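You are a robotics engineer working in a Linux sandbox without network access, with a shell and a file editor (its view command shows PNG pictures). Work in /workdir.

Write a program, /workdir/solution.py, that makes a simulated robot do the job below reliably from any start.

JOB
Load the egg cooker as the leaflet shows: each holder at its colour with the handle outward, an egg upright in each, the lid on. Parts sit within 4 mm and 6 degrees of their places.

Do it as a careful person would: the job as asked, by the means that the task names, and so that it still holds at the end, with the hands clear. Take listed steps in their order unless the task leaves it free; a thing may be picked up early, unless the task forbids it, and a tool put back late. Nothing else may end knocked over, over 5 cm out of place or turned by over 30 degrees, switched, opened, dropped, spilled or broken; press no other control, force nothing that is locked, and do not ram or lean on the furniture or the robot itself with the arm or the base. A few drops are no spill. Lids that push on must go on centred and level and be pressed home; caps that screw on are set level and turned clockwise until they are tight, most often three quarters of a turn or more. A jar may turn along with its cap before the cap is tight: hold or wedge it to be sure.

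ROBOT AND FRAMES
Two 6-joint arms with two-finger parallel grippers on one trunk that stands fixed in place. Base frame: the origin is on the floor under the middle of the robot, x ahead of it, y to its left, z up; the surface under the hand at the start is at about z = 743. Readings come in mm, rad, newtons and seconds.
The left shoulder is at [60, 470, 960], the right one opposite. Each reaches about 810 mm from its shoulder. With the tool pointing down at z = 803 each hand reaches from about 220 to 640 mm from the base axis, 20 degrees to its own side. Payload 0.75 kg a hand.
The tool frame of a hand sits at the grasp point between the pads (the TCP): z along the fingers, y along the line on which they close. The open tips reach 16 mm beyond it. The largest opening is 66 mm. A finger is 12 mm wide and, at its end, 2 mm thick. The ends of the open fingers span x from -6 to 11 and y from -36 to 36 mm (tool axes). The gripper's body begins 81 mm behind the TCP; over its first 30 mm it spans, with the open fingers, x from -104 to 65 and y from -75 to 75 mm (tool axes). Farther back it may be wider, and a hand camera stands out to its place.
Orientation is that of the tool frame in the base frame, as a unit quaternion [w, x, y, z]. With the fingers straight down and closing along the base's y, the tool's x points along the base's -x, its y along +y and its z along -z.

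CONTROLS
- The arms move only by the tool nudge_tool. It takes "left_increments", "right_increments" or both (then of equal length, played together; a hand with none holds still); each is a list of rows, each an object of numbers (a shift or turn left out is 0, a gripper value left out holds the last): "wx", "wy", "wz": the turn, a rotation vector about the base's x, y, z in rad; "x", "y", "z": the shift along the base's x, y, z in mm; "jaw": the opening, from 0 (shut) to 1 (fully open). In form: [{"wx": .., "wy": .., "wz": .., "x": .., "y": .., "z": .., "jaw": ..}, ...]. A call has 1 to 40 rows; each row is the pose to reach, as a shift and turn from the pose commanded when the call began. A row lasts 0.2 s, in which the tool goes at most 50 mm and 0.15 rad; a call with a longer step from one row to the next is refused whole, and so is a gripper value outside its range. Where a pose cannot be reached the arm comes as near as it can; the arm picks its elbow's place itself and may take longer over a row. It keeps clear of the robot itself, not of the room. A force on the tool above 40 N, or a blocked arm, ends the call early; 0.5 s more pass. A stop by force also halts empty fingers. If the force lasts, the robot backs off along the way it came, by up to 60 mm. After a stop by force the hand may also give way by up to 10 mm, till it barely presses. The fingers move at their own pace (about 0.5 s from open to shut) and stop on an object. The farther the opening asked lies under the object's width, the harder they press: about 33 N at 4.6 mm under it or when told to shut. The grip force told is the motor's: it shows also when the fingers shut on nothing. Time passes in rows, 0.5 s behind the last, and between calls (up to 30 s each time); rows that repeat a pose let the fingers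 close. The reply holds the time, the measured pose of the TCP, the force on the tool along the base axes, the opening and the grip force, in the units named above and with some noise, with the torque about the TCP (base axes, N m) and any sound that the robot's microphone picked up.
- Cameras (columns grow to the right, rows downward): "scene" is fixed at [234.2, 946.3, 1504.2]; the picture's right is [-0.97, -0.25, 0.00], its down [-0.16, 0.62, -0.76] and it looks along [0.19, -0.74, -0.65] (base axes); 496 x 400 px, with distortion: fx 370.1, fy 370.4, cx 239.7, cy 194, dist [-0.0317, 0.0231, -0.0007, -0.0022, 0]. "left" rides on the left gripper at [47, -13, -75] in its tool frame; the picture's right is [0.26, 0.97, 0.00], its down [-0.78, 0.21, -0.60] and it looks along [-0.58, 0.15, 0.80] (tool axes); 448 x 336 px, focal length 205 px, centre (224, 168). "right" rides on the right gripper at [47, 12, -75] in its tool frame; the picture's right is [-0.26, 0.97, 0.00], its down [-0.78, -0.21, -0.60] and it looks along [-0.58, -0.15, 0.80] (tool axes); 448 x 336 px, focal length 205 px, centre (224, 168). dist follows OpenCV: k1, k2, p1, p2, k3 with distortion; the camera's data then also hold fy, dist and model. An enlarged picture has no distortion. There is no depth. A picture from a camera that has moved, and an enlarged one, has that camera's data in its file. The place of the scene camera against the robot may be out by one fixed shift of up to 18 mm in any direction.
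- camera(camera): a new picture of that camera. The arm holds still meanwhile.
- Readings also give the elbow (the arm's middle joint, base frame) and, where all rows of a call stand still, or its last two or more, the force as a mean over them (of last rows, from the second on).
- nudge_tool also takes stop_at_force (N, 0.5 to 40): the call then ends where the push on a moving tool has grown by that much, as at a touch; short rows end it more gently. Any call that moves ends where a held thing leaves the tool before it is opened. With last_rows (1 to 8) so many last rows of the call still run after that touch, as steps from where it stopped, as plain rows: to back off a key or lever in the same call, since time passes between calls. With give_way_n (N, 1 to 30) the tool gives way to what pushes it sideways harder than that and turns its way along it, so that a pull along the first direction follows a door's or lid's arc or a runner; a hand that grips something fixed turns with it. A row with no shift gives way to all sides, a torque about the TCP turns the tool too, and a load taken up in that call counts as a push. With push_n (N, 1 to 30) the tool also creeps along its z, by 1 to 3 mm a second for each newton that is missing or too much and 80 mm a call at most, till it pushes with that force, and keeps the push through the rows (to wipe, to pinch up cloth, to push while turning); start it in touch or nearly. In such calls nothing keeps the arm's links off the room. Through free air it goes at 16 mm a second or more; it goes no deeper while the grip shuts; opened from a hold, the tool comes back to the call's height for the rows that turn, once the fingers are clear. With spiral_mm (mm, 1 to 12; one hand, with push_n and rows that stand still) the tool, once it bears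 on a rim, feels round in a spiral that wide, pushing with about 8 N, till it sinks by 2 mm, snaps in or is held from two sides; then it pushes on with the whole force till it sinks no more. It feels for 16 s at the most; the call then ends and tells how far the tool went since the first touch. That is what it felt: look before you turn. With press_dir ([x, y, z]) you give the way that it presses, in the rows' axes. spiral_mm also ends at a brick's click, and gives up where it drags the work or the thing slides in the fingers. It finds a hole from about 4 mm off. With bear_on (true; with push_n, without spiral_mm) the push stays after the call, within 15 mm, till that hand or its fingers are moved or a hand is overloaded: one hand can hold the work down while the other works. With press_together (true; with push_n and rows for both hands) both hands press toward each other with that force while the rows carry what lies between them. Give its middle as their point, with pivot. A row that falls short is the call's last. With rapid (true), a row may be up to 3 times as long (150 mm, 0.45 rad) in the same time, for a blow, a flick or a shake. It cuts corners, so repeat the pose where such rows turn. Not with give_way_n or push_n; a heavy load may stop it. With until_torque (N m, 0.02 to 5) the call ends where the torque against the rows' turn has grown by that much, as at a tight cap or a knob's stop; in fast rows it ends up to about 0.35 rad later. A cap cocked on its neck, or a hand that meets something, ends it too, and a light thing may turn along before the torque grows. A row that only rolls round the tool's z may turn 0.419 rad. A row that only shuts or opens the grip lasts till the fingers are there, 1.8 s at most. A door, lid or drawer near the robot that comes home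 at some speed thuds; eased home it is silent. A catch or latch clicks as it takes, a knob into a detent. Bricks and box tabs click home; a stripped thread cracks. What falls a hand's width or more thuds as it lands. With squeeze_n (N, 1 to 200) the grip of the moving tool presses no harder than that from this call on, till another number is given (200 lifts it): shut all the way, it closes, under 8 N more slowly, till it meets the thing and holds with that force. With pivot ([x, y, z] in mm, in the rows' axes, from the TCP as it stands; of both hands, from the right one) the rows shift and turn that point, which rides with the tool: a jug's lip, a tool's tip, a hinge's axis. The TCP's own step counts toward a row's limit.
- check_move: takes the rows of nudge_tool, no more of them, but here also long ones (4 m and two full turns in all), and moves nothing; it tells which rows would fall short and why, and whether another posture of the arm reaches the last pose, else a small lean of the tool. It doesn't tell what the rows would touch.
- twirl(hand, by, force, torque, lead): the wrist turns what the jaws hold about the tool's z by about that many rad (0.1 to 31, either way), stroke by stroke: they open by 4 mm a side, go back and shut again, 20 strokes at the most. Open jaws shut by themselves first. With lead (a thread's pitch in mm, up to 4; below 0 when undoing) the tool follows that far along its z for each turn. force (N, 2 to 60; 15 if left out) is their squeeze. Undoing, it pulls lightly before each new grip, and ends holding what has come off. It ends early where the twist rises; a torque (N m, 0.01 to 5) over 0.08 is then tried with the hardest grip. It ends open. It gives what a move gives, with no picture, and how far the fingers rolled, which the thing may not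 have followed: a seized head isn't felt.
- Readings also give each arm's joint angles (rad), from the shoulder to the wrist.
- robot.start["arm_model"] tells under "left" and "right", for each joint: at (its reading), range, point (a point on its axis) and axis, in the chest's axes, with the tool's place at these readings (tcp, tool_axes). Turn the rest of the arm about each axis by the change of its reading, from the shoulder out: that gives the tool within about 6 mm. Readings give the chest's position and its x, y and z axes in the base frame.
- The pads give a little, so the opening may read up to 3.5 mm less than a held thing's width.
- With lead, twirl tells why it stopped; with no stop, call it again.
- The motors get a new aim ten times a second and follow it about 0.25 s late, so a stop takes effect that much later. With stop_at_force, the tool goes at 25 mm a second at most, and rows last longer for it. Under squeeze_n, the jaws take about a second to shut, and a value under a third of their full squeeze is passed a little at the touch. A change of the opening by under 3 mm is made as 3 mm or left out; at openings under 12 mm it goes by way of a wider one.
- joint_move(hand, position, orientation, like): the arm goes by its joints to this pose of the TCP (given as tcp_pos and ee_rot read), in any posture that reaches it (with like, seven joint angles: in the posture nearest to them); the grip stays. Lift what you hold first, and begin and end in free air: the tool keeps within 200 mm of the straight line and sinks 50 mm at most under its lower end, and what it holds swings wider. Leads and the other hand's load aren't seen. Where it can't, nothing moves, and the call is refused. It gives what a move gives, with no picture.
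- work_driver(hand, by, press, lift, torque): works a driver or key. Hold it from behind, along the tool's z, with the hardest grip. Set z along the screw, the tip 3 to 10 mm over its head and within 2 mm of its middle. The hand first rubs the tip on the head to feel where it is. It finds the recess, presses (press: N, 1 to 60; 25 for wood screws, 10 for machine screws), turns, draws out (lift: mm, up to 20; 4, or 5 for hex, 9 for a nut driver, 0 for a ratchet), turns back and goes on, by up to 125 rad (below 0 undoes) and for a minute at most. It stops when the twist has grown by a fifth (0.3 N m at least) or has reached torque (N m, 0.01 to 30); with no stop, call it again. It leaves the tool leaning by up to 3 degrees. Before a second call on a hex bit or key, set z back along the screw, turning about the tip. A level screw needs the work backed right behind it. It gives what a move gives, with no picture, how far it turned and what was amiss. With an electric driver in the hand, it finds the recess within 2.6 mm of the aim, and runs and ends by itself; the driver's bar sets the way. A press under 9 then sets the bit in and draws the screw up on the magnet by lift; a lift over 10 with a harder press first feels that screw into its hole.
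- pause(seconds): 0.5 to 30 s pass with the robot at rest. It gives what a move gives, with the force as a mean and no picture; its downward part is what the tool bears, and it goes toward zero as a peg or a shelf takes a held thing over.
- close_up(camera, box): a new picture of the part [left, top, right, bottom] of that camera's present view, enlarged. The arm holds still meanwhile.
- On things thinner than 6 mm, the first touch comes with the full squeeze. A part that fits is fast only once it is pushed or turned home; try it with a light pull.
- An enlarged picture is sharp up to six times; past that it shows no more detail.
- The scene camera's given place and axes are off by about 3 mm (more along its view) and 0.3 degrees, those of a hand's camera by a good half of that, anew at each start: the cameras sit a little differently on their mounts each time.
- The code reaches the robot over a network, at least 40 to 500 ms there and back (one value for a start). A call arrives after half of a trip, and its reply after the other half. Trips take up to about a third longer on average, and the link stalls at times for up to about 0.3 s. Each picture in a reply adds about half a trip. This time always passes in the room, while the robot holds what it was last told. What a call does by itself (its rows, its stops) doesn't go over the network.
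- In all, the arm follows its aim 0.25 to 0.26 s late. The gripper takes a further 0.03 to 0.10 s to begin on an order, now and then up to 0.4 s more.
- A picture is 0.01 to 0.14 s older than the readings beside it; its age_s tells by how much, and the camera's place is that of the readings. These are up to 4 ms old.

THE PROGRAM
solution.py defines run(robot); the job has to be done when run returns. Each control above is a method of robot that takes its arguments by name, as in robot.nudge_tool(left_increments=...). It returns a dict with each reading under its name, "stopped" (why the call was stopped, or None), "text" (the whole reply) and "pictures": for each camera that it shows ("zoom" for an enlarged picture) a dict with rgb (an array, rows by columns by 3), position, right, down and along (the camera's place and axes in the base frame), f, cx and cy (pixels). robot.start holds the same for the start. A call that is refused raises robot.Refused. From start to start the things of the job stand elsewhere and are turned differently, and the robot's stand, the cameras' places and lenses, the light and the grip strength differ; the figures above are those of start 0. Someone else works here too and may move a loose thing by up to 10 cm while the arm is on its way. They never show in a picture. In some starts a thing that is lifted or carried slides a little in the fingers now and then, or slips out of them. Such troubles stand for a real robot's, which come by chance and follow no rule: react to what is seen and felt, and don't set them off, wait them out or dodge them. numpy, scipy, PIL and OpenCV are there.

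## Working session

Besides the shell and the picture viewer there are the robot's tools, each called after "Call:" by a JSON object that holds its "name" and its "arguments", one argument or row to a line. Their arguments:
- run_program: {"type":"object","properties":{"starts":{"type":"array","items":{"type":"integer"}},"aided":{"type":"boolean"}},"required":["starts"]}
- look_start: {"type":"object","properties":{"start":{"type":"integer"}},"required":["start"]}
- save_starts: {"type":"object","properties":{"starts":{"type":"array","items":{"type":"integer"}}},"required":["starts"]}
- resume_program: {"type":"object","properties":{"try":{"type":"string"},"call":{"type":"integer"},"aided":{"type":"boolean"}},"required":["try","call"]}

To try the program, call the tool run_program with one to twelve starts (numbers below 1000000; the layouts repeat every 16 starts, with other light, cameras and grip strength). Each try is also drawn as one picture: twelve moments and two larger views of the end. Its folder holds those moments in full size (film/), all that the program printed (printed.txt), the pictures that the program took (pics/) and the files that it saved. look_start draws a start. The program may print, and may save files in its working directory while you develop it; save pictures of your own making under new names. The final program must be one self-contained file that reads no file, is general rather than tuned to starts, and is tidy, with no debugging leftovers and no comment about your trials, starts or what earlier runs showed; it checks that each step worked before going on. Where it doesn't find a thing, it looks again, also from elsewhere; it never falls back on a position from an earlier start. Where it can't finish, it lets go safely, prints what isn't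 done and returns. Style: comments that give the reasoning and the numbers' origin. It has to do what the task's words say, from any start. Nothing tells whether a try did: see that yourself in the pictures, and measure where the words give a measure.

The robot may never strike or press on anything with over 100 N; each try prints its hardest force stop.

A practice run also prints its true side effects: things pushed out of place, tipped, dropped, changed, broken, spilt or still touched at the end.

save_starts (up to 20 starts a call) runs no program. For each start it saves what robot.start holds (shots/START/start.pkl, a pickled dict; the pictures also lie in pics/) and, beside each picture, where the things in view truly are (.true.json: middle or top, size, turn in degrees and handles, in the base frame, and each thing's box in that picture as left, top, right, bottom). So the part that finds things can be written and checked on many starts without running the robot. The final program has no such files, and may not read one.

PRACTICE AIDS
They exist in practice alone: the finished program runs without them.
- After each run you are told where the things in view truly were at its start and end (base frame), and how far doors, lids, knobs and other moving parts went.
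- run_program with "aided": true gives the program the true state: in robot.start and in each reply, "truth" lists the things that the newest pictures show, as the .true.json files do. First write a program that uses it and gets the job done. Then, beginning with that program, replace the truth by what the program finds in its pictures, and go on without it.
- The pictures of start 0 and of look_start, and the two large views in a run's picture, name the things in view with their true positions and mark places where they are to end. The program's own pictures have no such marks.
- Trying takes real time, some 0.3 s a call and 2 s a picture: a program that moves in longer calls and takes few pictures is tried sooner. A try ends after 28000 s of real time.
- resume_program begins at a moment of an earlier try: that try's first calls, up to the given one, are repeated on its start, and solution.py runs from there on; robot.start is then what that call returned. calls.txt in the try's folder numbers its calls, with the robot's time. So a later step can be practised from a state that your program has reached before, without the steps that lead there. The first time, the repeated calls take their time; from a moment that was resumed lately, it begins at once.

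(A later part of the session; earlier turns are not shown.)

```bash
cd /workdir && wc -l parts/* && cat parts/1_geometry.py parts/2_shapes.py
```

```text
    89 parts/1_geometry.py
   282 parts/2_shapes.py
   203 parts/3_vision.py
   312 parts/4_belief.py
   260 parts/5_arm.py
   287 parts/6_plan.py
   130 parts/7_look.py
   244 parts/8_transfer.py
   212 parts/9_job.py
   112 parts/debug.py
  2131 total
"""Load the egg cooker in the leaflet's order: guard, grid, six holders, six eggs, lid.

Every part is an edge model that is fitted to enlarged pictures.  All fits feed one Kalman
filter, which also learns the errors of the arms and cameras.  Most places lie beyond the reach
of a hand that points straight down, so grasps and paths are searched for against solid models.
Units: mm, rad, N.  A pose is a 4 x 4 matrix; most functions also take stacks of them.
"""
import contextlib
import itertools
from collections import Counter

import cv2
import numpy as np
from numpy.linalg import inv, norm
from scipy.optimize import linear_sum_assignment
from scipy.spatial.transform import Rotation

DEG = np.pi / 180
SIDES = (-1, 1)


class Trouble(Exception):
    """A step did not go as planned; the message tells what was seen or felt."""


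# ------------------------------------------------------------------------------------ geometry

def twist(step):
    """The pose for a shift and a rotation vector, given as six numbers."""
    step = np.asarray(step, float)
    rows = step.reshape(-1, 6)
    poses = np.tile(np.eye(4), (len(rows), 1, 1))
    poses[:, :3, :3] = Rotation.from_rotvec(rows[:, 3:]).as_matrix()
    poses[:, :3, 3] = rows[:, :3]
    return poses.reshape(step.shape[:-1] + (4, 4))


def untwist(pose):
    return np.concatenate([pose[..., :3, 3],
                           Rotation.from_matrix(pose[..., :3, :3]).as_rotvec()], -1)


def shift(x=0.0, y=0.0, z=0.0):
    offset = np.stack(np.broadcast_arrays(x, y, z), -1)
    poses = np.tile(np.eye(4), offset.shape[:-1] + (1, 1))
    poses[..., :3, 3] = offset
    return poses


def about(axis, angle):
    """The pose turned by `angle` about the axis "x", "y" or "z"."""
    i, j = {"x": (1, 2), "y": (2, 0), "z": (0, 1)}[axis]
    poses = np.tile(np.eye(4), np.shape(angle) + (1, 1))
    poses[..., i, i] = poses[..., j, j] = np.cos(angle)
    poses[..., j, i] = np.sin(angle)
    poses[..., i, j] = -np.sin(angle)
    return poses


def flat(x, y, z, yaw):
    return shift(x, y, z) @ about("z", yaw)


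def moved(pose, points):
    """Points of a frame, expressed in the frame that holds its pose."""
    return points @ np.swapaxes(pose[..., :3, :3], -1, -2) + pose[..., None, :3, 3]


def unit(vectors):
    return vectors / (norm(vectors, axis=-1, keepdims=True) + 1e-12)


def yaw_of(pose):
    return np.arctan2(pose[..., 1, 0], pose[..., 0, 0])


def tilt_of(pose):
    return np.arccos(np.clip(pose[..., 2, 2], -1, 1))


def wrapped(angle, period=2 * np.pi):
    return (angle + period / 2) % period - period / 2


def lattice(*axes):
    """All combinations of the axes' values, one to a row."""
    return np.stack(np.meshgrid(*axes, indexing="ij"), -1).reshape(-1, len(axes))


# -------------------------------------------------------------------------------------- shapes
# An edge sample is nine numbers: its place, its direction and the way to its brighter side
# (zero where that depends on the light).  All sizes were measured in enlarged pictures.

def line(start, end, count, bright=(0, 0, 0)):
    start, end = np.array(start, float), np.array(end, float)
    places = start + np.outer((np.arange(count) + 0.5) / count, end - start)
    return np.c_[places, np.tile(np.r_[unit(end - start), bright], (count, 1))]


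def rectangle(x, y, z, half_x, half_y, spacing, inside=0):
    """A level rectangle; `inside` is 1 if it is brighter than what surrounds it, -1 if darker."""
    count_x, count_y = (max(1, round(2 * half / spacing)) for half in (half_x, half_y))
    edges = []
    for side in SIDES:
        at_x, at_y = x + side * half_x, y + side * half_y
        edges += [line((x - half_x, at_y, z), (x + half_x, at_y, z), count_x,
                       (0, -side * inside, 0)),
                  line((at_x, y - half_y, z), (at_x, y + half_y, z), count_y,
                       (-side * inside, 0, 0))]
    return np.vstack(edges)


def circle(x, y, z, radius, count, inside=0):
    angle = (np.arange(count) + 0.5) * 2 * np.pi / count
    out = np.c_[np.cos(angle), np.sin(angle), np.zeros(count)]
    return np.c_[(x, y, z) + radius * out, np.cross((0, 0, 1), out), -inside * out]


def box(x, y, half_x, half_y, bottom, top):
    return x - half_x, y - half_y, bottom, x + half_x, y + half_y, top


def box_skin(corners, spacing):
    """Points that cover the surface of a box."""
    low, high = np.array(corners[:3], float), np.array(corners[3:], float)
    points = lattice(*(np.linspace(a, b, int(np.ceil((b - a) / spacing)) + 1)
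                       for a, b in zip(low, high)))
    return points[(np.isclose(points, low) | np.isclose(points, high)).any(1)]


def turned_body(radii, heights):
    """The farthest point in given directions of a convex body that is round about z."""
    def farthest(directions):
        level = norm(directions[:, :2], axis=1)
        best = (np.outer(level, radii) + np.outer(directions[:, 2], heights)).argmax(1)
        return np.c_[unit(directions[:, :2]) * np.take(radii, best)[:, None],
                     np.take(heights, best)]
    return farthest


def silhouette(farthest, count, eye):
    """Evenly spread edge samples on the outline of a convex body as seen from `eye`."""
    sight = unit(farthest(np.array([[1.0, 1, 1], [-1, -1, -1]])).mean(0) - eye)
    across = unit(np.cross(sight, np.eye(3)[np.abs(sight).argmin()]))
    angle = np.arange(48) * 2 * np.pi / 48
    fan = np.outer(np.cos(angle), across) + np.outer(np.sin(angle), np.cross(sight, across))
    normals = fan
    for _ in range(2):  # in perspective the grazing rays spread, and the normals lean with them
        rays = farthest(normals) - eye
        normals = unit(fan - np.outer((rays * fan).sum(1) / (rays @ sight), sight))
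    corners = farthest(normals)
    chords = np.roll(corners, -1, 0) - corners
    lengths = norm(np.cross(chords, sight), axis=1) + 1e-9
    run = np.r_[0, np.cumsum(lengths)]
    wanted = (np.arange(count) + 0.5) / count * run[-1]
    index = np.searchsorted(run, wanted) - 1
    places = corners[index] + chords[index] * ((wanted - run[index]) / lengths[index])[:, None]
    along = unit(np.cross((normals + np.roll(normals, -1, 0))[index], places - eye))
    return np.c_[places, along, np.zeros((count, 3))]


class Shape:
    """What a kind of thing looks like (edges, one curved body) and fills (boxes, balls)."""

    def __init__(self, edges=(), boxes=(), balls=(), curved=None, period=2 * np.pi, clear=False,
                 toppled=(), spacing=13):
        self.edges = np.vstack(list(edges) + [np.zeros((0, 9))])
        self.boxes = np.array(boxes, float).reshape(-1, 6)
        self.balls = np.array(balls, float).reshape(-1, 4)
        self.curved = curved    # its farthest-point function and its number of samples
        self.period = period    # the turn about z after which it looks the same; 0 if round
        self.clear = clear      # whether it hides none of its own edges
        directions = unit(box_skin((-1, -1, -1, 1, 1, 1), 0.7))
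        self.skin = np.vstack([box_skin(corners, spacing) for corners in self.boxes]
                              + [ball[:3] + ball[3] * directions for ball in self.balls])
        self.low, self.high = self.skin.min(0), self.skin.max(0)
        self.corners = lattice(*zip(self.low, self.high))
        self.radius = norm(self.skin[:, :2], axis=1).max()
        self.rests = [np.eye(4)]    # its poses on a table: upright, then those after a fall
        for turn in toppled:
            skin = moved(turn, self.skin)
            self.rests.append(shift(*-skin[:, :2].mean(0), -skin[:, 2].min()) @ turn)

    def seen_from(self, eye, stride=1):
        """The edge samples that the shape itself does not hide."""
        edges = self.edges[::stride]
        if not self.clear:
            edges = edges[~self.hides(edges[:, :3], eye, -0.15)]
        return np.vstack([edges, silhouette(*self.curved, eye)[::stride]]) if self.curved else edges

    def hides(self, points, eye, grown):
        """Whether the shape, grown by so much, lies between each point and the eye."""
        rays = (eye - points)[:, None] + 1e-9
        near = (self.boxes[:, :3] - grown - points[:, None]) / rays
        far = (self.boxes[:, 3:] + grown - points[:, None]) / rays
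        enter, leave = np.minimum(near, far).max(2), np.maximum(near, far).min(2)
        to_ball = self.balls[:, :3] - points[:, None]
        share = np.clip((to_ball * rays).sum(2) / (rays * rays).sum(2), 0, 1)
        miss = norm(to_ball - share[..., None] * rays, axis=2)
        return (((enter < leave) & (leave > 0) & (enter < 1)).any(1)
                | (miss < self.balls[:, 3] + grown).any(1))

    def distance(self, points):
        """How far each point is from the solid; below zero inside it."""
        nearest = np.full(len(points), np.inf, np.float32)
        columns = np.ascontiguousarray(points.T, np.float32)
        for corners in self.boxes.astype(np.float32):
            gap = np.maximum(corners[:3, None] - columns, columns - corners[3:, None])
            nearest = np.minimum(nearest, norm(np.maximum(gap, 0), axis=0)
                                 + np.minimum(gap.max(0), 0))
        for ball in self.balls.astype(np.float32):
            nearest = np.minimum(nearest, norm(columns - ball[:3, None], axis=0) - ball[3])
        return nearest


# Each shape has its origin in the middle of its underside.  The cooker's x runs along it and its
# y away from the side with the label.
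RIM, FLOOR = 110.0, 30.0    # the cooker's rim and the floor of its 204 x 142 mm well
GUARD_PLATE = 12.0          # top of the guard's plate, on which the grid and the holders stand
GRID_WALL = 22.0
RING = 21.0                 # top of a holder's ring plate
KNOB = np.array([0, 29, 101.0])   # middle of a holder's 18 x 12 x 26 mm handle
HANDLE = np.vstack([KNOB + lattice((-8, 0, 8), (-5, 5), (-12, -4, 4, 12)),     # 1 mm deep in it
                    lattice((-5, 5), [24], np.arange(24, 88, 8))])
EGG_IN_RING, EGG_IN_BOARD = 5.5, 6.0    # height of an egg's underside there
EGG_WAIST = 24.5            # height of an egg's widest part
LID_RIB = 5.0               # the ribs under the lid sink so far into the well
COLUMNS, ROW = (70, 0, -70), 39     # the cells, in the leaflet's order of columns
MARK_ROW = 82.5             # the colour marks on the rim


def fin_edges(bottom, top):
    """The 44 x 4 mm fin by which the guard and the grid are carried."""
    return [rectangle(0, 0, top, 22, 2, 5)] + [line((x, y, bottom), (x, y, top), 3)
                                               for x in (-22, 22) for y in (-2, 2)]


def cooker_shape():
    edges = [rectangle(0, 0, RIM, 102, 71, 4, -1), rectangle(0, 0, RIM - 2, 119.8, 91.7, 12),
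             rectangle(0, 0, 0, 120, 92, 16)]
    edges += [rectangle(x, side * MARK_ROW, RIM + 0.5, 16, 5.5, 4.5)
              for x in COLUMNS for side in SIDES]
    edges += [line((-100, -92.5, z), (100, -92.5, z), 16) for z in (35.4, 85)]   # the label
    edges += [line((x, -92.5, 35.4), (x, -92.5, 85), 6) for x in (-100, 100)]
    walls = []
    for side in SIDES:   # the upper outer edges are rounded, hence the narrower top layer
        walls += [box(0, side * 81.5, 120, 10.5, 0, RIM - 2), box(side * 111, 0, 9, 71, 0, RIM - 2),
                  box(0, side * 80, 117, 9, RIM - 3, RIM),
                  box(side * 109.5, 0, 7.5, 71, RIM - 3, RIM)]
    return Shape(edges, walls + [box(0, 0, 102, 71, 0, FLOOR), box(0, 0, 144, 12, 0, 5)])


def guard_shape():
    holes = [circle(9.79 * i, 9.55 * j, GUARD_PLATE, 2.7, 4, -1)
             for i in range(-9, 10, 3) for j in (-6, -4, -2, 2, 4, 6)]
    feet = [box(90 * i, 57 * j, 5, 5, 0, GUARD_PLATE - 2) for i in SIDES for j in SIDES]
    return Shape([rectangle(0, 0, GUARD_PLATE, 100, 69, 4)] + holes + fin_edges(GUARD_PLATE, 34),
                 [box(0, 0, 100, 69, GUARD_PLATE - 2, GUARD_PLATE),
                  box(0, 0, 22, 2, GUARD_PLATE, 34)] + feet, period=np.pi)


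def grid_shape():
    edges = fin_edges(27, 52) + [rectangle(0, 0, 27, 28, 12, 8)]
    walls = [box(0, 0, 22, 2, 27, 52), box(0, 0, 28, 12, 24, 27)]
    for y in (-ROW, ROW):
        edges += [rectangle(0, y, GRID_WALL, 99.5, 29.5, 6), rectangle(0, y, 0, 99.5, 29.5, 8, -1)]
        walls += [box(0, y + side * 28.25, 99.5, 1.25, 0, GRID_WALL) for side in SIDES]
        for x in COLUMNS:
            edges += [rectangle(x, y, GRID_WALL, 27, 27, 9, -1), rectangle(x, y, 0, 27, 27, 9, 1)]
            walls += [box(x + side * 28.25, y, 1.25, 27, 0, GRID_WALL) for side in SIDES]
    return Shape(edges, walls, period=np.pi)


def holder_shape():
    edges = [rectangle(0, 0, RING, 25, 25, 4), rectangle(0, 0, 3, 25, 25, 7),
             circle(0, 0, RING, 19.5, 28)]
    edges += [line((side * 6, 24, 24), (side * 6, 24, 86), 14) for side in SIDES]
    solids = [box(0, 0, 25, 25, 0, 3), box(0, 0, 25, 25, RING - 2, RING),
              box(0, 24, 5.6, 1, 3, 88), box(0, KNOB[1], 9, 6, 88, 114)]
    falls = [about("y", 100 * DEG), about("y", -100 * DEG), about("x", 117 * DEG),
             about("x", -84 * DEG)]     # on a plate's edge and the handle
    return Shape(edges, solids, toppled=falls,
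                 curved=(lambda way: KNOB + np.sign(way) * (6, 3, 10) + 3 * unit(way), 36))


def egg_shape():
    angle = np.linspace(0, np.pi, 120)
    radii = 21.37 * np.abs(np.sin(angle)) ** 1.07 * (1 + 0.15 * np.cos(angle))
    balls = [(0, 0, 20, 19.8), (0, 0, 25, 21.5), (0, 0, 34, 19), (0, 0, 43, 13.7)]
    return Shape(balls=balls, curved=(turned_body(radii, 28.5 * (1 - np.cos(angle))), 64),
                 period=0, toppled=[about("y", 98 * DEG)])


def lid_shape():
    edges = [rectangle(0, 0, 7.5, 114, 58, 6)]
    edges += [rectangle(side * 97.5, 0, LID_RIB, 3, 50, 8, 1) for side in SIDES]
    solids = [box(0, 0, 114, 58, LID_RIB, 9), box(0, 0, 9, 9, 9, 32)]
    solids += [box(side * 97.5, 0, 2.5, 50, 0, LID_RIB) for side in SIDES]
    knob = turned_body((8.5, 10.2, 10.9, 10.9, 10.2, 8.5), (20, 20.7, 22.4, 29.6, 31.3, 32))
    return Shape(edges, solids, curved=(knob, 32), period=np.pi, clear=True)


def board_shape():
    holes = [circle(x, y, 20, 18, 8) for x in (-33, 33) for y in (-66, 0, 66)]
    return Shape([rectangle(0, 0, 20, 66, 100, 6), rectangle(0, 0, 0, 66, 100, 8)] + holes,
                 [box(0, 0, 66, 100, 0, 20)], period=np.pi)


def leaflet_shape():
    """A 420 x 302 mm card that leans back by 30 degrees, with the frames round its drawings."""
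    def at(x, up):
        return x, up * np.sin(30 * DEG), up * np.cos(30 * DEG)
    edges = [line(at(-201, up), at(201, up), 20) for up in (0, 96, 184, 272, 302)]
    edges += [line(at(x, 8), at(x, 272), 16) for x in (-210, 0, 210)]
    edges += [line(at(x, 96), at(x, 272), 10) for x in (-100.5, 100.5)]
    steps = [(-210, at(0, up + 20)[1], at(0, up)[2], 210, 170, at(0, up + 20)[2])
             for up in range(0, 300, 20)]
    return Shape(edges, steps, clear=True)


COOKER, GUARD, GRID, HOLDER = cooker_shape(), guard_shape(), grid_shape(), holder_shape()
EGG, LID, BOARD, LEAFLET = egg_shape(), lid_shape(), board_shape(), leaflet_shape()
NAMES = {COOKER: "cooker", LEAFLET: "leaflet", GUARD: "element guard", GRID: "holder grid",
         LID: "lid", BOARD: "egg board", HOLDER: "holder", EGG: "egg"}
# The robot's shoulders and the plate that carries them, which overhangs the table (base frame).
PEDESTAL = Shape(boxes=[box(75, 0, 105, 605, 775, 835)]
                 + [box(60, 470 * side, 70, 70, 835, 1030) for side in SIDES], spacing=200)

# A finger in cross-sections: tool z, its x from and to, and its inner and outer face counted from
# half the opening.  The inner faces lean, so flat things are held by the very tips.
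FINGER = np.array([(16, -3, 9, 0, 2), (0, -8, 12, 1.2, 8), (-15, -14, 15, 2.3, 14),
                   (-30, -19, 18, 3.4, 21), (-38, -22, 21, 4, 23.5), (-47, -25, 27, 4.7, 25.5),
                   (-57, -28, 28, 5.5, 26.5), (-66, -21, 21, 6, 26.5), (-73, -21, 21, 6.5, 26.5)])
TIP = np.array([3.0, 0, 16])    # midway between the finger tips, in the tool frame
# The rest of the hand: rail, its top plate, hand camera, the housing opposite, neck and wrist.
HAND = Shape(boxes=[box(0, 0, 19, 77, -100, -73), box(0, 0, 34, 45, -104, -95),
                    box(52, 0, 13, 26, -96, -74), box(-88, 0, 27, 27, -138, -93),
                    box(-14, 0, 28, 20, -135, -88), box(0, 0, 30, 30, -225, -135)], spacing=27)


def finger_bounds(heights):
    return [np.interp(-heights, -FINGER[:, 0], column) for column in FINGER.T[1:]]


def finger_sections(opening, heights):
    """Points round both fingers at the given tool heights: [finger, height, point, xyz]."""
    low, high, inner, outer = finger_bounds(heights)
    ring = [np.c_[low + (high - low) * share, face + opening / 2, heights]
            for face in (inner, outer) for share in (0, 1 / 3, 2 / 3, 1)]
    return np.stack(ring, 1) * np.array([[1, -1, 1], [1, 1, 1]])[:, None, None]


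def hand_distance(points, opening):
    """How far each set of points in the tool frame is from the fingers and the hand."""
    x, y, z = np.moveaxis(points, -1, 0)
    low, high, inner, outer = finger_bounds(z)
    y = np.abs(y) - np.reshape(opening, (-1, 1)) / 2
    gaps = np.array([np.maximum(low - x, x - high), np.maximum(inner - y, y - outer), z - TIP[2]])
    fingers = norm(np.maximum(gaps, 0), axis=0) + np.minimum(gaps.max(0), 0)
    return np.minimum(np.where(z < FINGER[-1, 0], np.inf, fingers),
                      HAND.distance(points.reshape(-1, 3)).reshape(z.shape)).min(1)


def hand_skin(opening):
    """Points that cover the fingers and the hand, for one opening or for many."""
    heights = np.array([16, 10, 4, -2, -8, -14, -20, -27, -35, -45, -55, -66])
    fingers = finger_sections(0, heights).reshape(-1, 3)
    sides = np.repeat([-0.5, 0.5, 0], [len(fingers) // 2] * 2 + [len(HAND.skin)])
    return np.vstack([fingers, HAND.skin]) + np.multiply.outer(opening, np.outer(sides, (0, 1, 0)))
```

```bash
cd /workdir && cat parts/5_arm.py
```

```text
# ---------------------------------------------------------------------------- cameras and arms

class Camera(Frame):
    def __init__(self, robot, name, belief, parent, deviation):
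        picture = robot.start["pictures"][name]
        pose = camera_pose(picture)
        super().__init__(belief, parent, inv(parent.pose) @ pose if parent else pose, deviation)
        self.robot, self.name = robot, name
        self.focal, self.centre = picture["f"], np.array([picture["cx"], picture["cy"]])
        self.size = np.array(picture["rgb"].shape[1::-1])

    def view(self, points, per_mm):
        """A picture of the points with so many pixels to a mm, stitched from close-ups."""
        seen = moved(inv(self.pose), points)
        pixels = seen[:, :2] / np.maximum(seen[:, 2:], 30) * self.focal + self.centre
        zoom = np.clip(per_mm * seen[:, 2].max() / self.focal, 1, 6)   # no detail past six times
        tile = self.size / zoom
        low = np.clip(pixels.min(0), 0, self.size - tile / 2)
        high = np.clip(pixels.max(0), low + tile / 2, self.size)
        counts = np.ceil((high - low) / (0.92 * tile))   # the overlap allows for the distortion
        size, centre = ((high - low) * zoom).astype(int), (self.centre - low) * zoom
        canvas = np.zeros((size[1], size[0], 4), np.uint8)
        hull = cv2.convexHull(np.float32(pixels))
        for index in lattice(np.arange(counts[0]), np.arange(counts[1])):
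            middle = low + (index + 0.5) * (high - low) / counts
            if cv2.pointPolygonTest(hull, middle.tolist(), True) < -0.4 * norm(tile):
                continue
            corner = np.clip(middle - tile / 2, 0, self.size - tile)
            part = np.round(np.r_[corner, corner + tile]).astype(int).tolist()
            picture = self.robot.close_up(camera=self.name, box=part)["pictures"]["zoom"]
            scale = zoom * self.focal / picture["f"]
            offset = centre - 0.5 - scale * (np.array([picture["cx"], picture["cy"]]) - 0.5)
            layer = cv2.warpAffine(cv2.cvtColor(np.uint8(picture["rgb"]), cv2.COLOR_RGB2RGBA),
                                   np.c_[scale * np.eye(2), offset], size.tolist(),
                                   flags=cv2.INTER_CUBIC)
            filled = cv2.erode(layer[..., 3], np.ones((5, 5))) == 255
            canvas[filled] = layer[filled]
        view = View(canvas[..., :3], zoom * self.focal, centre, self)
        view.free &= cv2.erode(canvas[..., 3], np.ones((11, 11))) > 0
        return view


# The arm as `arm_model` describes it: the upper arm is cranked by BEND, the wrist is spherical.
UPPER_ARM, FOREARM, HAND_LENGTH, BEND = 305.85, 300.0, 199.75, 0.196
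LOWEST = np.array([-2.6, -1.7, BEND + 0.16, -2.2, 0.15, -3.04])     # short of the joints' stops,
HIGHEST = np.array([2.6, 1.215, 3.0, 2.2, 2.19, 3.04])              # a straight elbow or wrist
RESERVE = np.array([0.1, 0.025, 0.15, 0.1, 0.1, 0.12])  # plans leave this much for corrections
REACH = 596.0   # from shoulder to wrist, with that reserve
PARKED = np.array([1.3, -0.6, 1.9, 0, 1.5, 0])      # swung outward, clear of the scene's view
SLACK = doubt(0.6, 0.6, 0.1, 0.1)   # what the arm's constant errors leave unexplained at the tool


class Arm(Frame):
    """One arm.  As a frame it is the tool, and its six errors are those of the joint readings.

    Joint angles here leave out the reading's idle third one, and count alike on both sides.
    """

    def __init__(self, robot, world, side):
        sign = 1 if side == "left" else -1
        self.stand = Frame(world.belief, None, shift(60, 470 * sign, 960), doubt(5, 2, 0.5, 0))
        super().__init__(world.belief, self.stand, None, np.repeat([0.7, 2.5], 3) * DEG)
        self.robot, self.world, self.side = robot, world, side
        self.mirror = np.array([-sign, 1, 1, -sign, 1, -sign])
        self.parked = PARKED * (sign, 1, 1, 1, 1, 1)
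        self.held = self.command = None
        self.read(robot.start)
        self.tool = Frame(world.belief, self, np.eye(4), SLACK)
        self.camera = Camera(robot, side, world.belief, self.tool, doubt(1.7, 2.2, 0.2, 0.2))

    def read(self, reply):
        self.reply = reply
        self.reading = np.delete(reply[f"{self.side}_joint angles"], 2) * self.mirror
        self.opening = reply[f"{self.side}_width"]

    @property
    def joints(self):
        return self.reading + self.belief.errors[self.slot]

    @property
    def shoulder(self):
        return self.stand.pose[:3, 3]

    @property
    def pose(self):
        return self.forward(self.joints)[0]

    def forward(self, joints, as_read=False):
        """The tool's pose and the places of the wrist and the elbow, truly or as they are read."""
        turn, lift, bend, roll, pitch, spin = np.moveaxis(joints, -1, 0)
        stand = self.stand.base if as_read else self.stand.pose
        elbow = stand @ about("z", turn) @ about("y", lift + BEND) @ shift(z=UPPER_ARM)
        wrist = elbow @ about("y", bend - BEND) @ shift(z=FOREARM)
        hand = about("z", roll) @ about("y", pitch) @ about("z", spin) @ shift(z=HAND_LENGTH)
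        return wrist @ hand, wrist[..., :3, 3], elbow[..., :3, 3]

    def inverse(self, tool):
        """The joint angles, elbow up; beyond the arm's reach they lie outside the limits."""
        wrist = inv(self.stand.pose) @ tool @ (inv(self.tool.local) @ shift(z=-HAND_LENGTH))
        x, y, z = np.moveaxis(wrist[..., :3, 3], -1, 0)
        bend = np.arccos(np.clip((x * x + y * y + z * z - UPPER_ARM ** 2 - FOREARM ** 2)
                                 / (2 * UPPER_ARM * FOREARM), -1, 1))
        turn = np.arctan2(y, x)
        lift = (np.arctan2(np.hypot(x, y), z)
                - np.arctan2(FOREARM * np.sin(bend), UPPER_ARM + FOREARM * np.cos(bend)))
        hand = about("y", -lift - bend) @ about("z", -turn) @ wrist
        roll = np.arctan2(hand[..., 1, 2], hand[..., 0, 2])
        spin = np.arctan2(hand[..., 2, 1], -hand[..., 2, 0])
        return np.stack([turn, lift - BEND, bend + BEND, roll, tilt_of(hand), spin], -1)

    def allows(self, joints, reserve=1.0):
        reading, margin = joints - self.belief.errors[self.slot], reserve * RESERVE
        return ((reading > LOWEST + margin) & (reading < HIGHEST - margin)).all(-1)

    def nearest_joints(self, tool):
        """Joint angles within the limits that come close to the poses."""
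        errors = self.belief.errors[self.slot]
        joints = self.inverse(self.drawn_in(tool, REACH + 7))
        return np.clip(joints, LOWEST + errors, HIGHEST + errors)

    def drawn_in(self, tool, reach=REACH):
        """The poses, shifted level toward the shoulder as far as the reach demands."""
        wrist = tool[..., :3, 3] - HAND_LENGTH * tool[..., :3, 2] - self.shoulder
        out = norm(wrist[..., :2], axis=-1)
        excess = np.maximum(out - np.sqrt(np.maximum(reach ** 2 - wrist[..., 2] ** 2, 4e4)), 0)
        return shift(-wrist[..., 0] * excess / out, -wrist[..., 1] * excess / out) @ tool

    def room(self, joints, opening, things):
        """The least distance of the hand and the forearm from the things and the table."""
        tool, wrist, elbow = self.forward(joints)
        points = moved(np.float32(tool), np.float32(hand_skin(opening)))
        rooms = [clearance(points, things), points[..., 2].min(-1) - self.world.height,
                 clearance(np.linspace(wrist, elbow, 9, axis=-2), things, 70) - 45]
        for thing in things:    # a handle is so slim that it could pass between those points
            if thing.shape is HOLDER and norm(tool[:, :3, 3] - thing.middle, axis=1).min() < 200:
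                rooms.append(hand_distance(moved(inv(tool) @ thing.pose, HANDLE), opening) - 1)
        return np.minimum.reduce(rooms)

    def lead(self, joints, directions):
        """By how much the command has to lead the joints, against gravity and friction.

        Weights (kg), softness (rad per N m) and friction (rad) are fitted to slow moves.
        """
        def energy(angles):
            tool, wrist, elbow = self.forward(angles)
            return 0.00981 * (0.86 * elbow[..., 2] + 0.88 * wrist[..., 2] + 0.32 * tool[..., 2, 3])
        load = (energy(joints[:, None] + 1e-4 * np.eye(6)) - energy(joints)[:, None]) / 1e-4
        friction = (3.7, 3.2, 4.5, 2.5, 2, 4.5) + np.abs(load) * (0, 1.25, 1.1, 0, 0, 0)
        return (load * (0, 2.8, 2.8, 4, 4, 0) + directions * friction) / 1000

    def at_ease(self):
        """The command that holds the arm where it is without straining against anything."""
        return np.clip(self.reading + self.lead(self.reading[None], 0)[0], LOWEST, HIGHEST)

    def take_over(self):
        """Rows count from the commanded pose, which is known only once it has been given."""
        self.command = self.at_ease()
        pose = self.forward(self.command, as_read=True)[0]
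        turn = np.roll(Rotation.from_matrix(pose[:3, :3]).as_quat(), 1)
        try:
            self.read(self.robot.joint_move(
                hand=self.side, position=pose[:3, 3].tolist(), orientation=turn.tolist(),
                like=np.insert(self.command * self.mirror, 2, 0).tolist()))
        except self.robot.Refused:
            debug_say("joint_move refused")  # DEBUG
            self.command = self.reading

    def send(self, commands, opening=None, **options):
        """One call of nudge_tool, with a row for each set of commanded joint angles."""
        poses = self.forward(np.vstack([self.command, commands]), as_read=True)[0]
        steps = np.c_[poses[1:, :3, 3] - poses[0, :3, 3], untwist(poses[1:] @ inv(poses[0]))[:, 3:]]
        jaw = {} if opening is None else {"jaw": float(np.clip(opening / 66, 0, 1))}
        rows = [dict(zip(("x", "y", "z", "wx", "wy", "wz"), row), **jaw) for row in steps.tolist()]
        before = self.reading
        try:
            self.read(self.robot.nudge_tool(**{f"{self.side}_increments": rows}, **options))
            stop = self.reply["stopped"] or next((key for key in self.reply if "reach" in key), "")
        except self.robot.Refused as refusal:
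            stop = refusal
        self.command = commands[-1]
        self.tool.fade(0.98 * np.exp(-norm(self.reading - before)), SLACK)
        debug_send(self, commands, opening, options)  # DEBUG
        if stop:
            self.take_over()
            raise Trouble(f"the {self.side} arm did not finish its move: {stop}")

    def in_rows(self, start, path, pace, turn):
        """Joint angles along a path, so dense that the tool goes and turns no more than this."""
        track = [start]
        for goal in path:
            poses = self.forward(np.linspace(track[-1], goal, 21))[0]
            steps = untwist(inv(poses[:-1]) @ poses[1:])
            rows = 20 * max(norm(steps[:, :3], axis=1).max() / pace,
                            norm(steps[:, 3:], axis=1).max() / turn)
            track += list(np.linspace(track[-1], goal, int(rows) + 2)[1:])
        return np.array(track)

    def follow(self, path, pace, opening=None):
        """Move through true joint angles, with the tool going up to `pace` mm in a row."""
        if not self.allows(np.array(path), -0.4).all():
            raise Trouble(f"the {self.side} arm cannot reach that pose")
        track = self.in_rows(self.joints, path, pace, 0.09) - self.belief.errors[self.slot]
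        directions = np.clip(np.diff(track, axis=0) / 0.001, -1, 1)
        commands = np.clip(track[1:] + self.lead(track[1:], directions), LOWEST, HIGHEST)
        commands = self.in_rows(self.command, commands, 48, 0.13)[1:]   # a row's own limits
        # A call's turn is a single rotation vector, so it has to stay well under half a turn.
        for part in np.array_split(commands, np.ceil(len(commands) / 26)):
            self.send(part, opening)

    def settle(self, tool, points, tolerance, keen=(0, 0, 0)):
        """Correct the pose until these points of the tool are within `tolerance` of their aims.

        Height counts half, and a miss along the direction `keen` threefold.
        """
        goal, extra = self.inverse(tool), 0
        for attempt in range(14):
            miss = moved(tool, points) - moved(self.tool.pose, points)
            miss = np.maximum(norm(miss * (1, 1, 0.5), axis=1), 3 * np.abs(miss @ keen))
            debug_settle(self, tool, miss)  # DEBUG
            if miss.max() < tolerance * max(1, attempt / 7):    # friction scatters by about 0.6 mm
                break
            before = goal - self.joints
            self.follow([goal + extra], 10)
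            after = goal - self.joints      # a joint that sticks is urged on
            extra = np.where(before * after > 0, extra + np.clip(0.6 * after, -0.003, 0.003), 0)

    def press(self, tool, depth):
        """Aim below a pose, by the joints that a force from below would load.

        Aiming straight down would bend the wrist on as well and drag the thing by about 2 mm.
        """
        joints = self.inverse(tool)
        slopes = (self.forward(joints + 1e-4 * np.eye(6))[0][:, 2, 3]
                  - self.forward(joints)[0][2, 3]) / 1e-4
        self.follow([joints - depth * slopes / (slopes @ slopes)], 3)

    def grip(self, opening, **options):
        """Work the fingers.  They shake the arm, which would creep if it were under strain."""
        self.send(self.at_ease()[None])
        self.send(np.tile(self.command, (3, 1)), opening, **options)

    def hide(self, view, opening=None):
        """Leave out of a view what this arm covers in it."""
        back = inv(view.camera.pose)
        for finger in finger_sections(opening or self.opening, FINGER[:, 0]):
            for piece in np.concatenate([finger[:-1], finger[1:]], 1):
                view.cover(moved(back @ self.tool.pose, piece), 6)
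        if view.camera is not self.camera:
            view.cover(moved(back @ self.tool.pose, HAND.skin), 6)
            _, wrist, elbow = self.forward(self.joints)
            for link in moved(back, np.array([[wrist, elbow], [elbow, self.shoulder]])):
                view.cover(link, 45 * view.focal / max(link[:, 2].min(), 200))

    def look(self):
        picture = self.robot.camera(camera=self.side)["pictures"][self.side]
        view = View(picture["rgb"], self.camera.focal, self.camera.centre, self.camera)
        self.hide(view)
        return view
```

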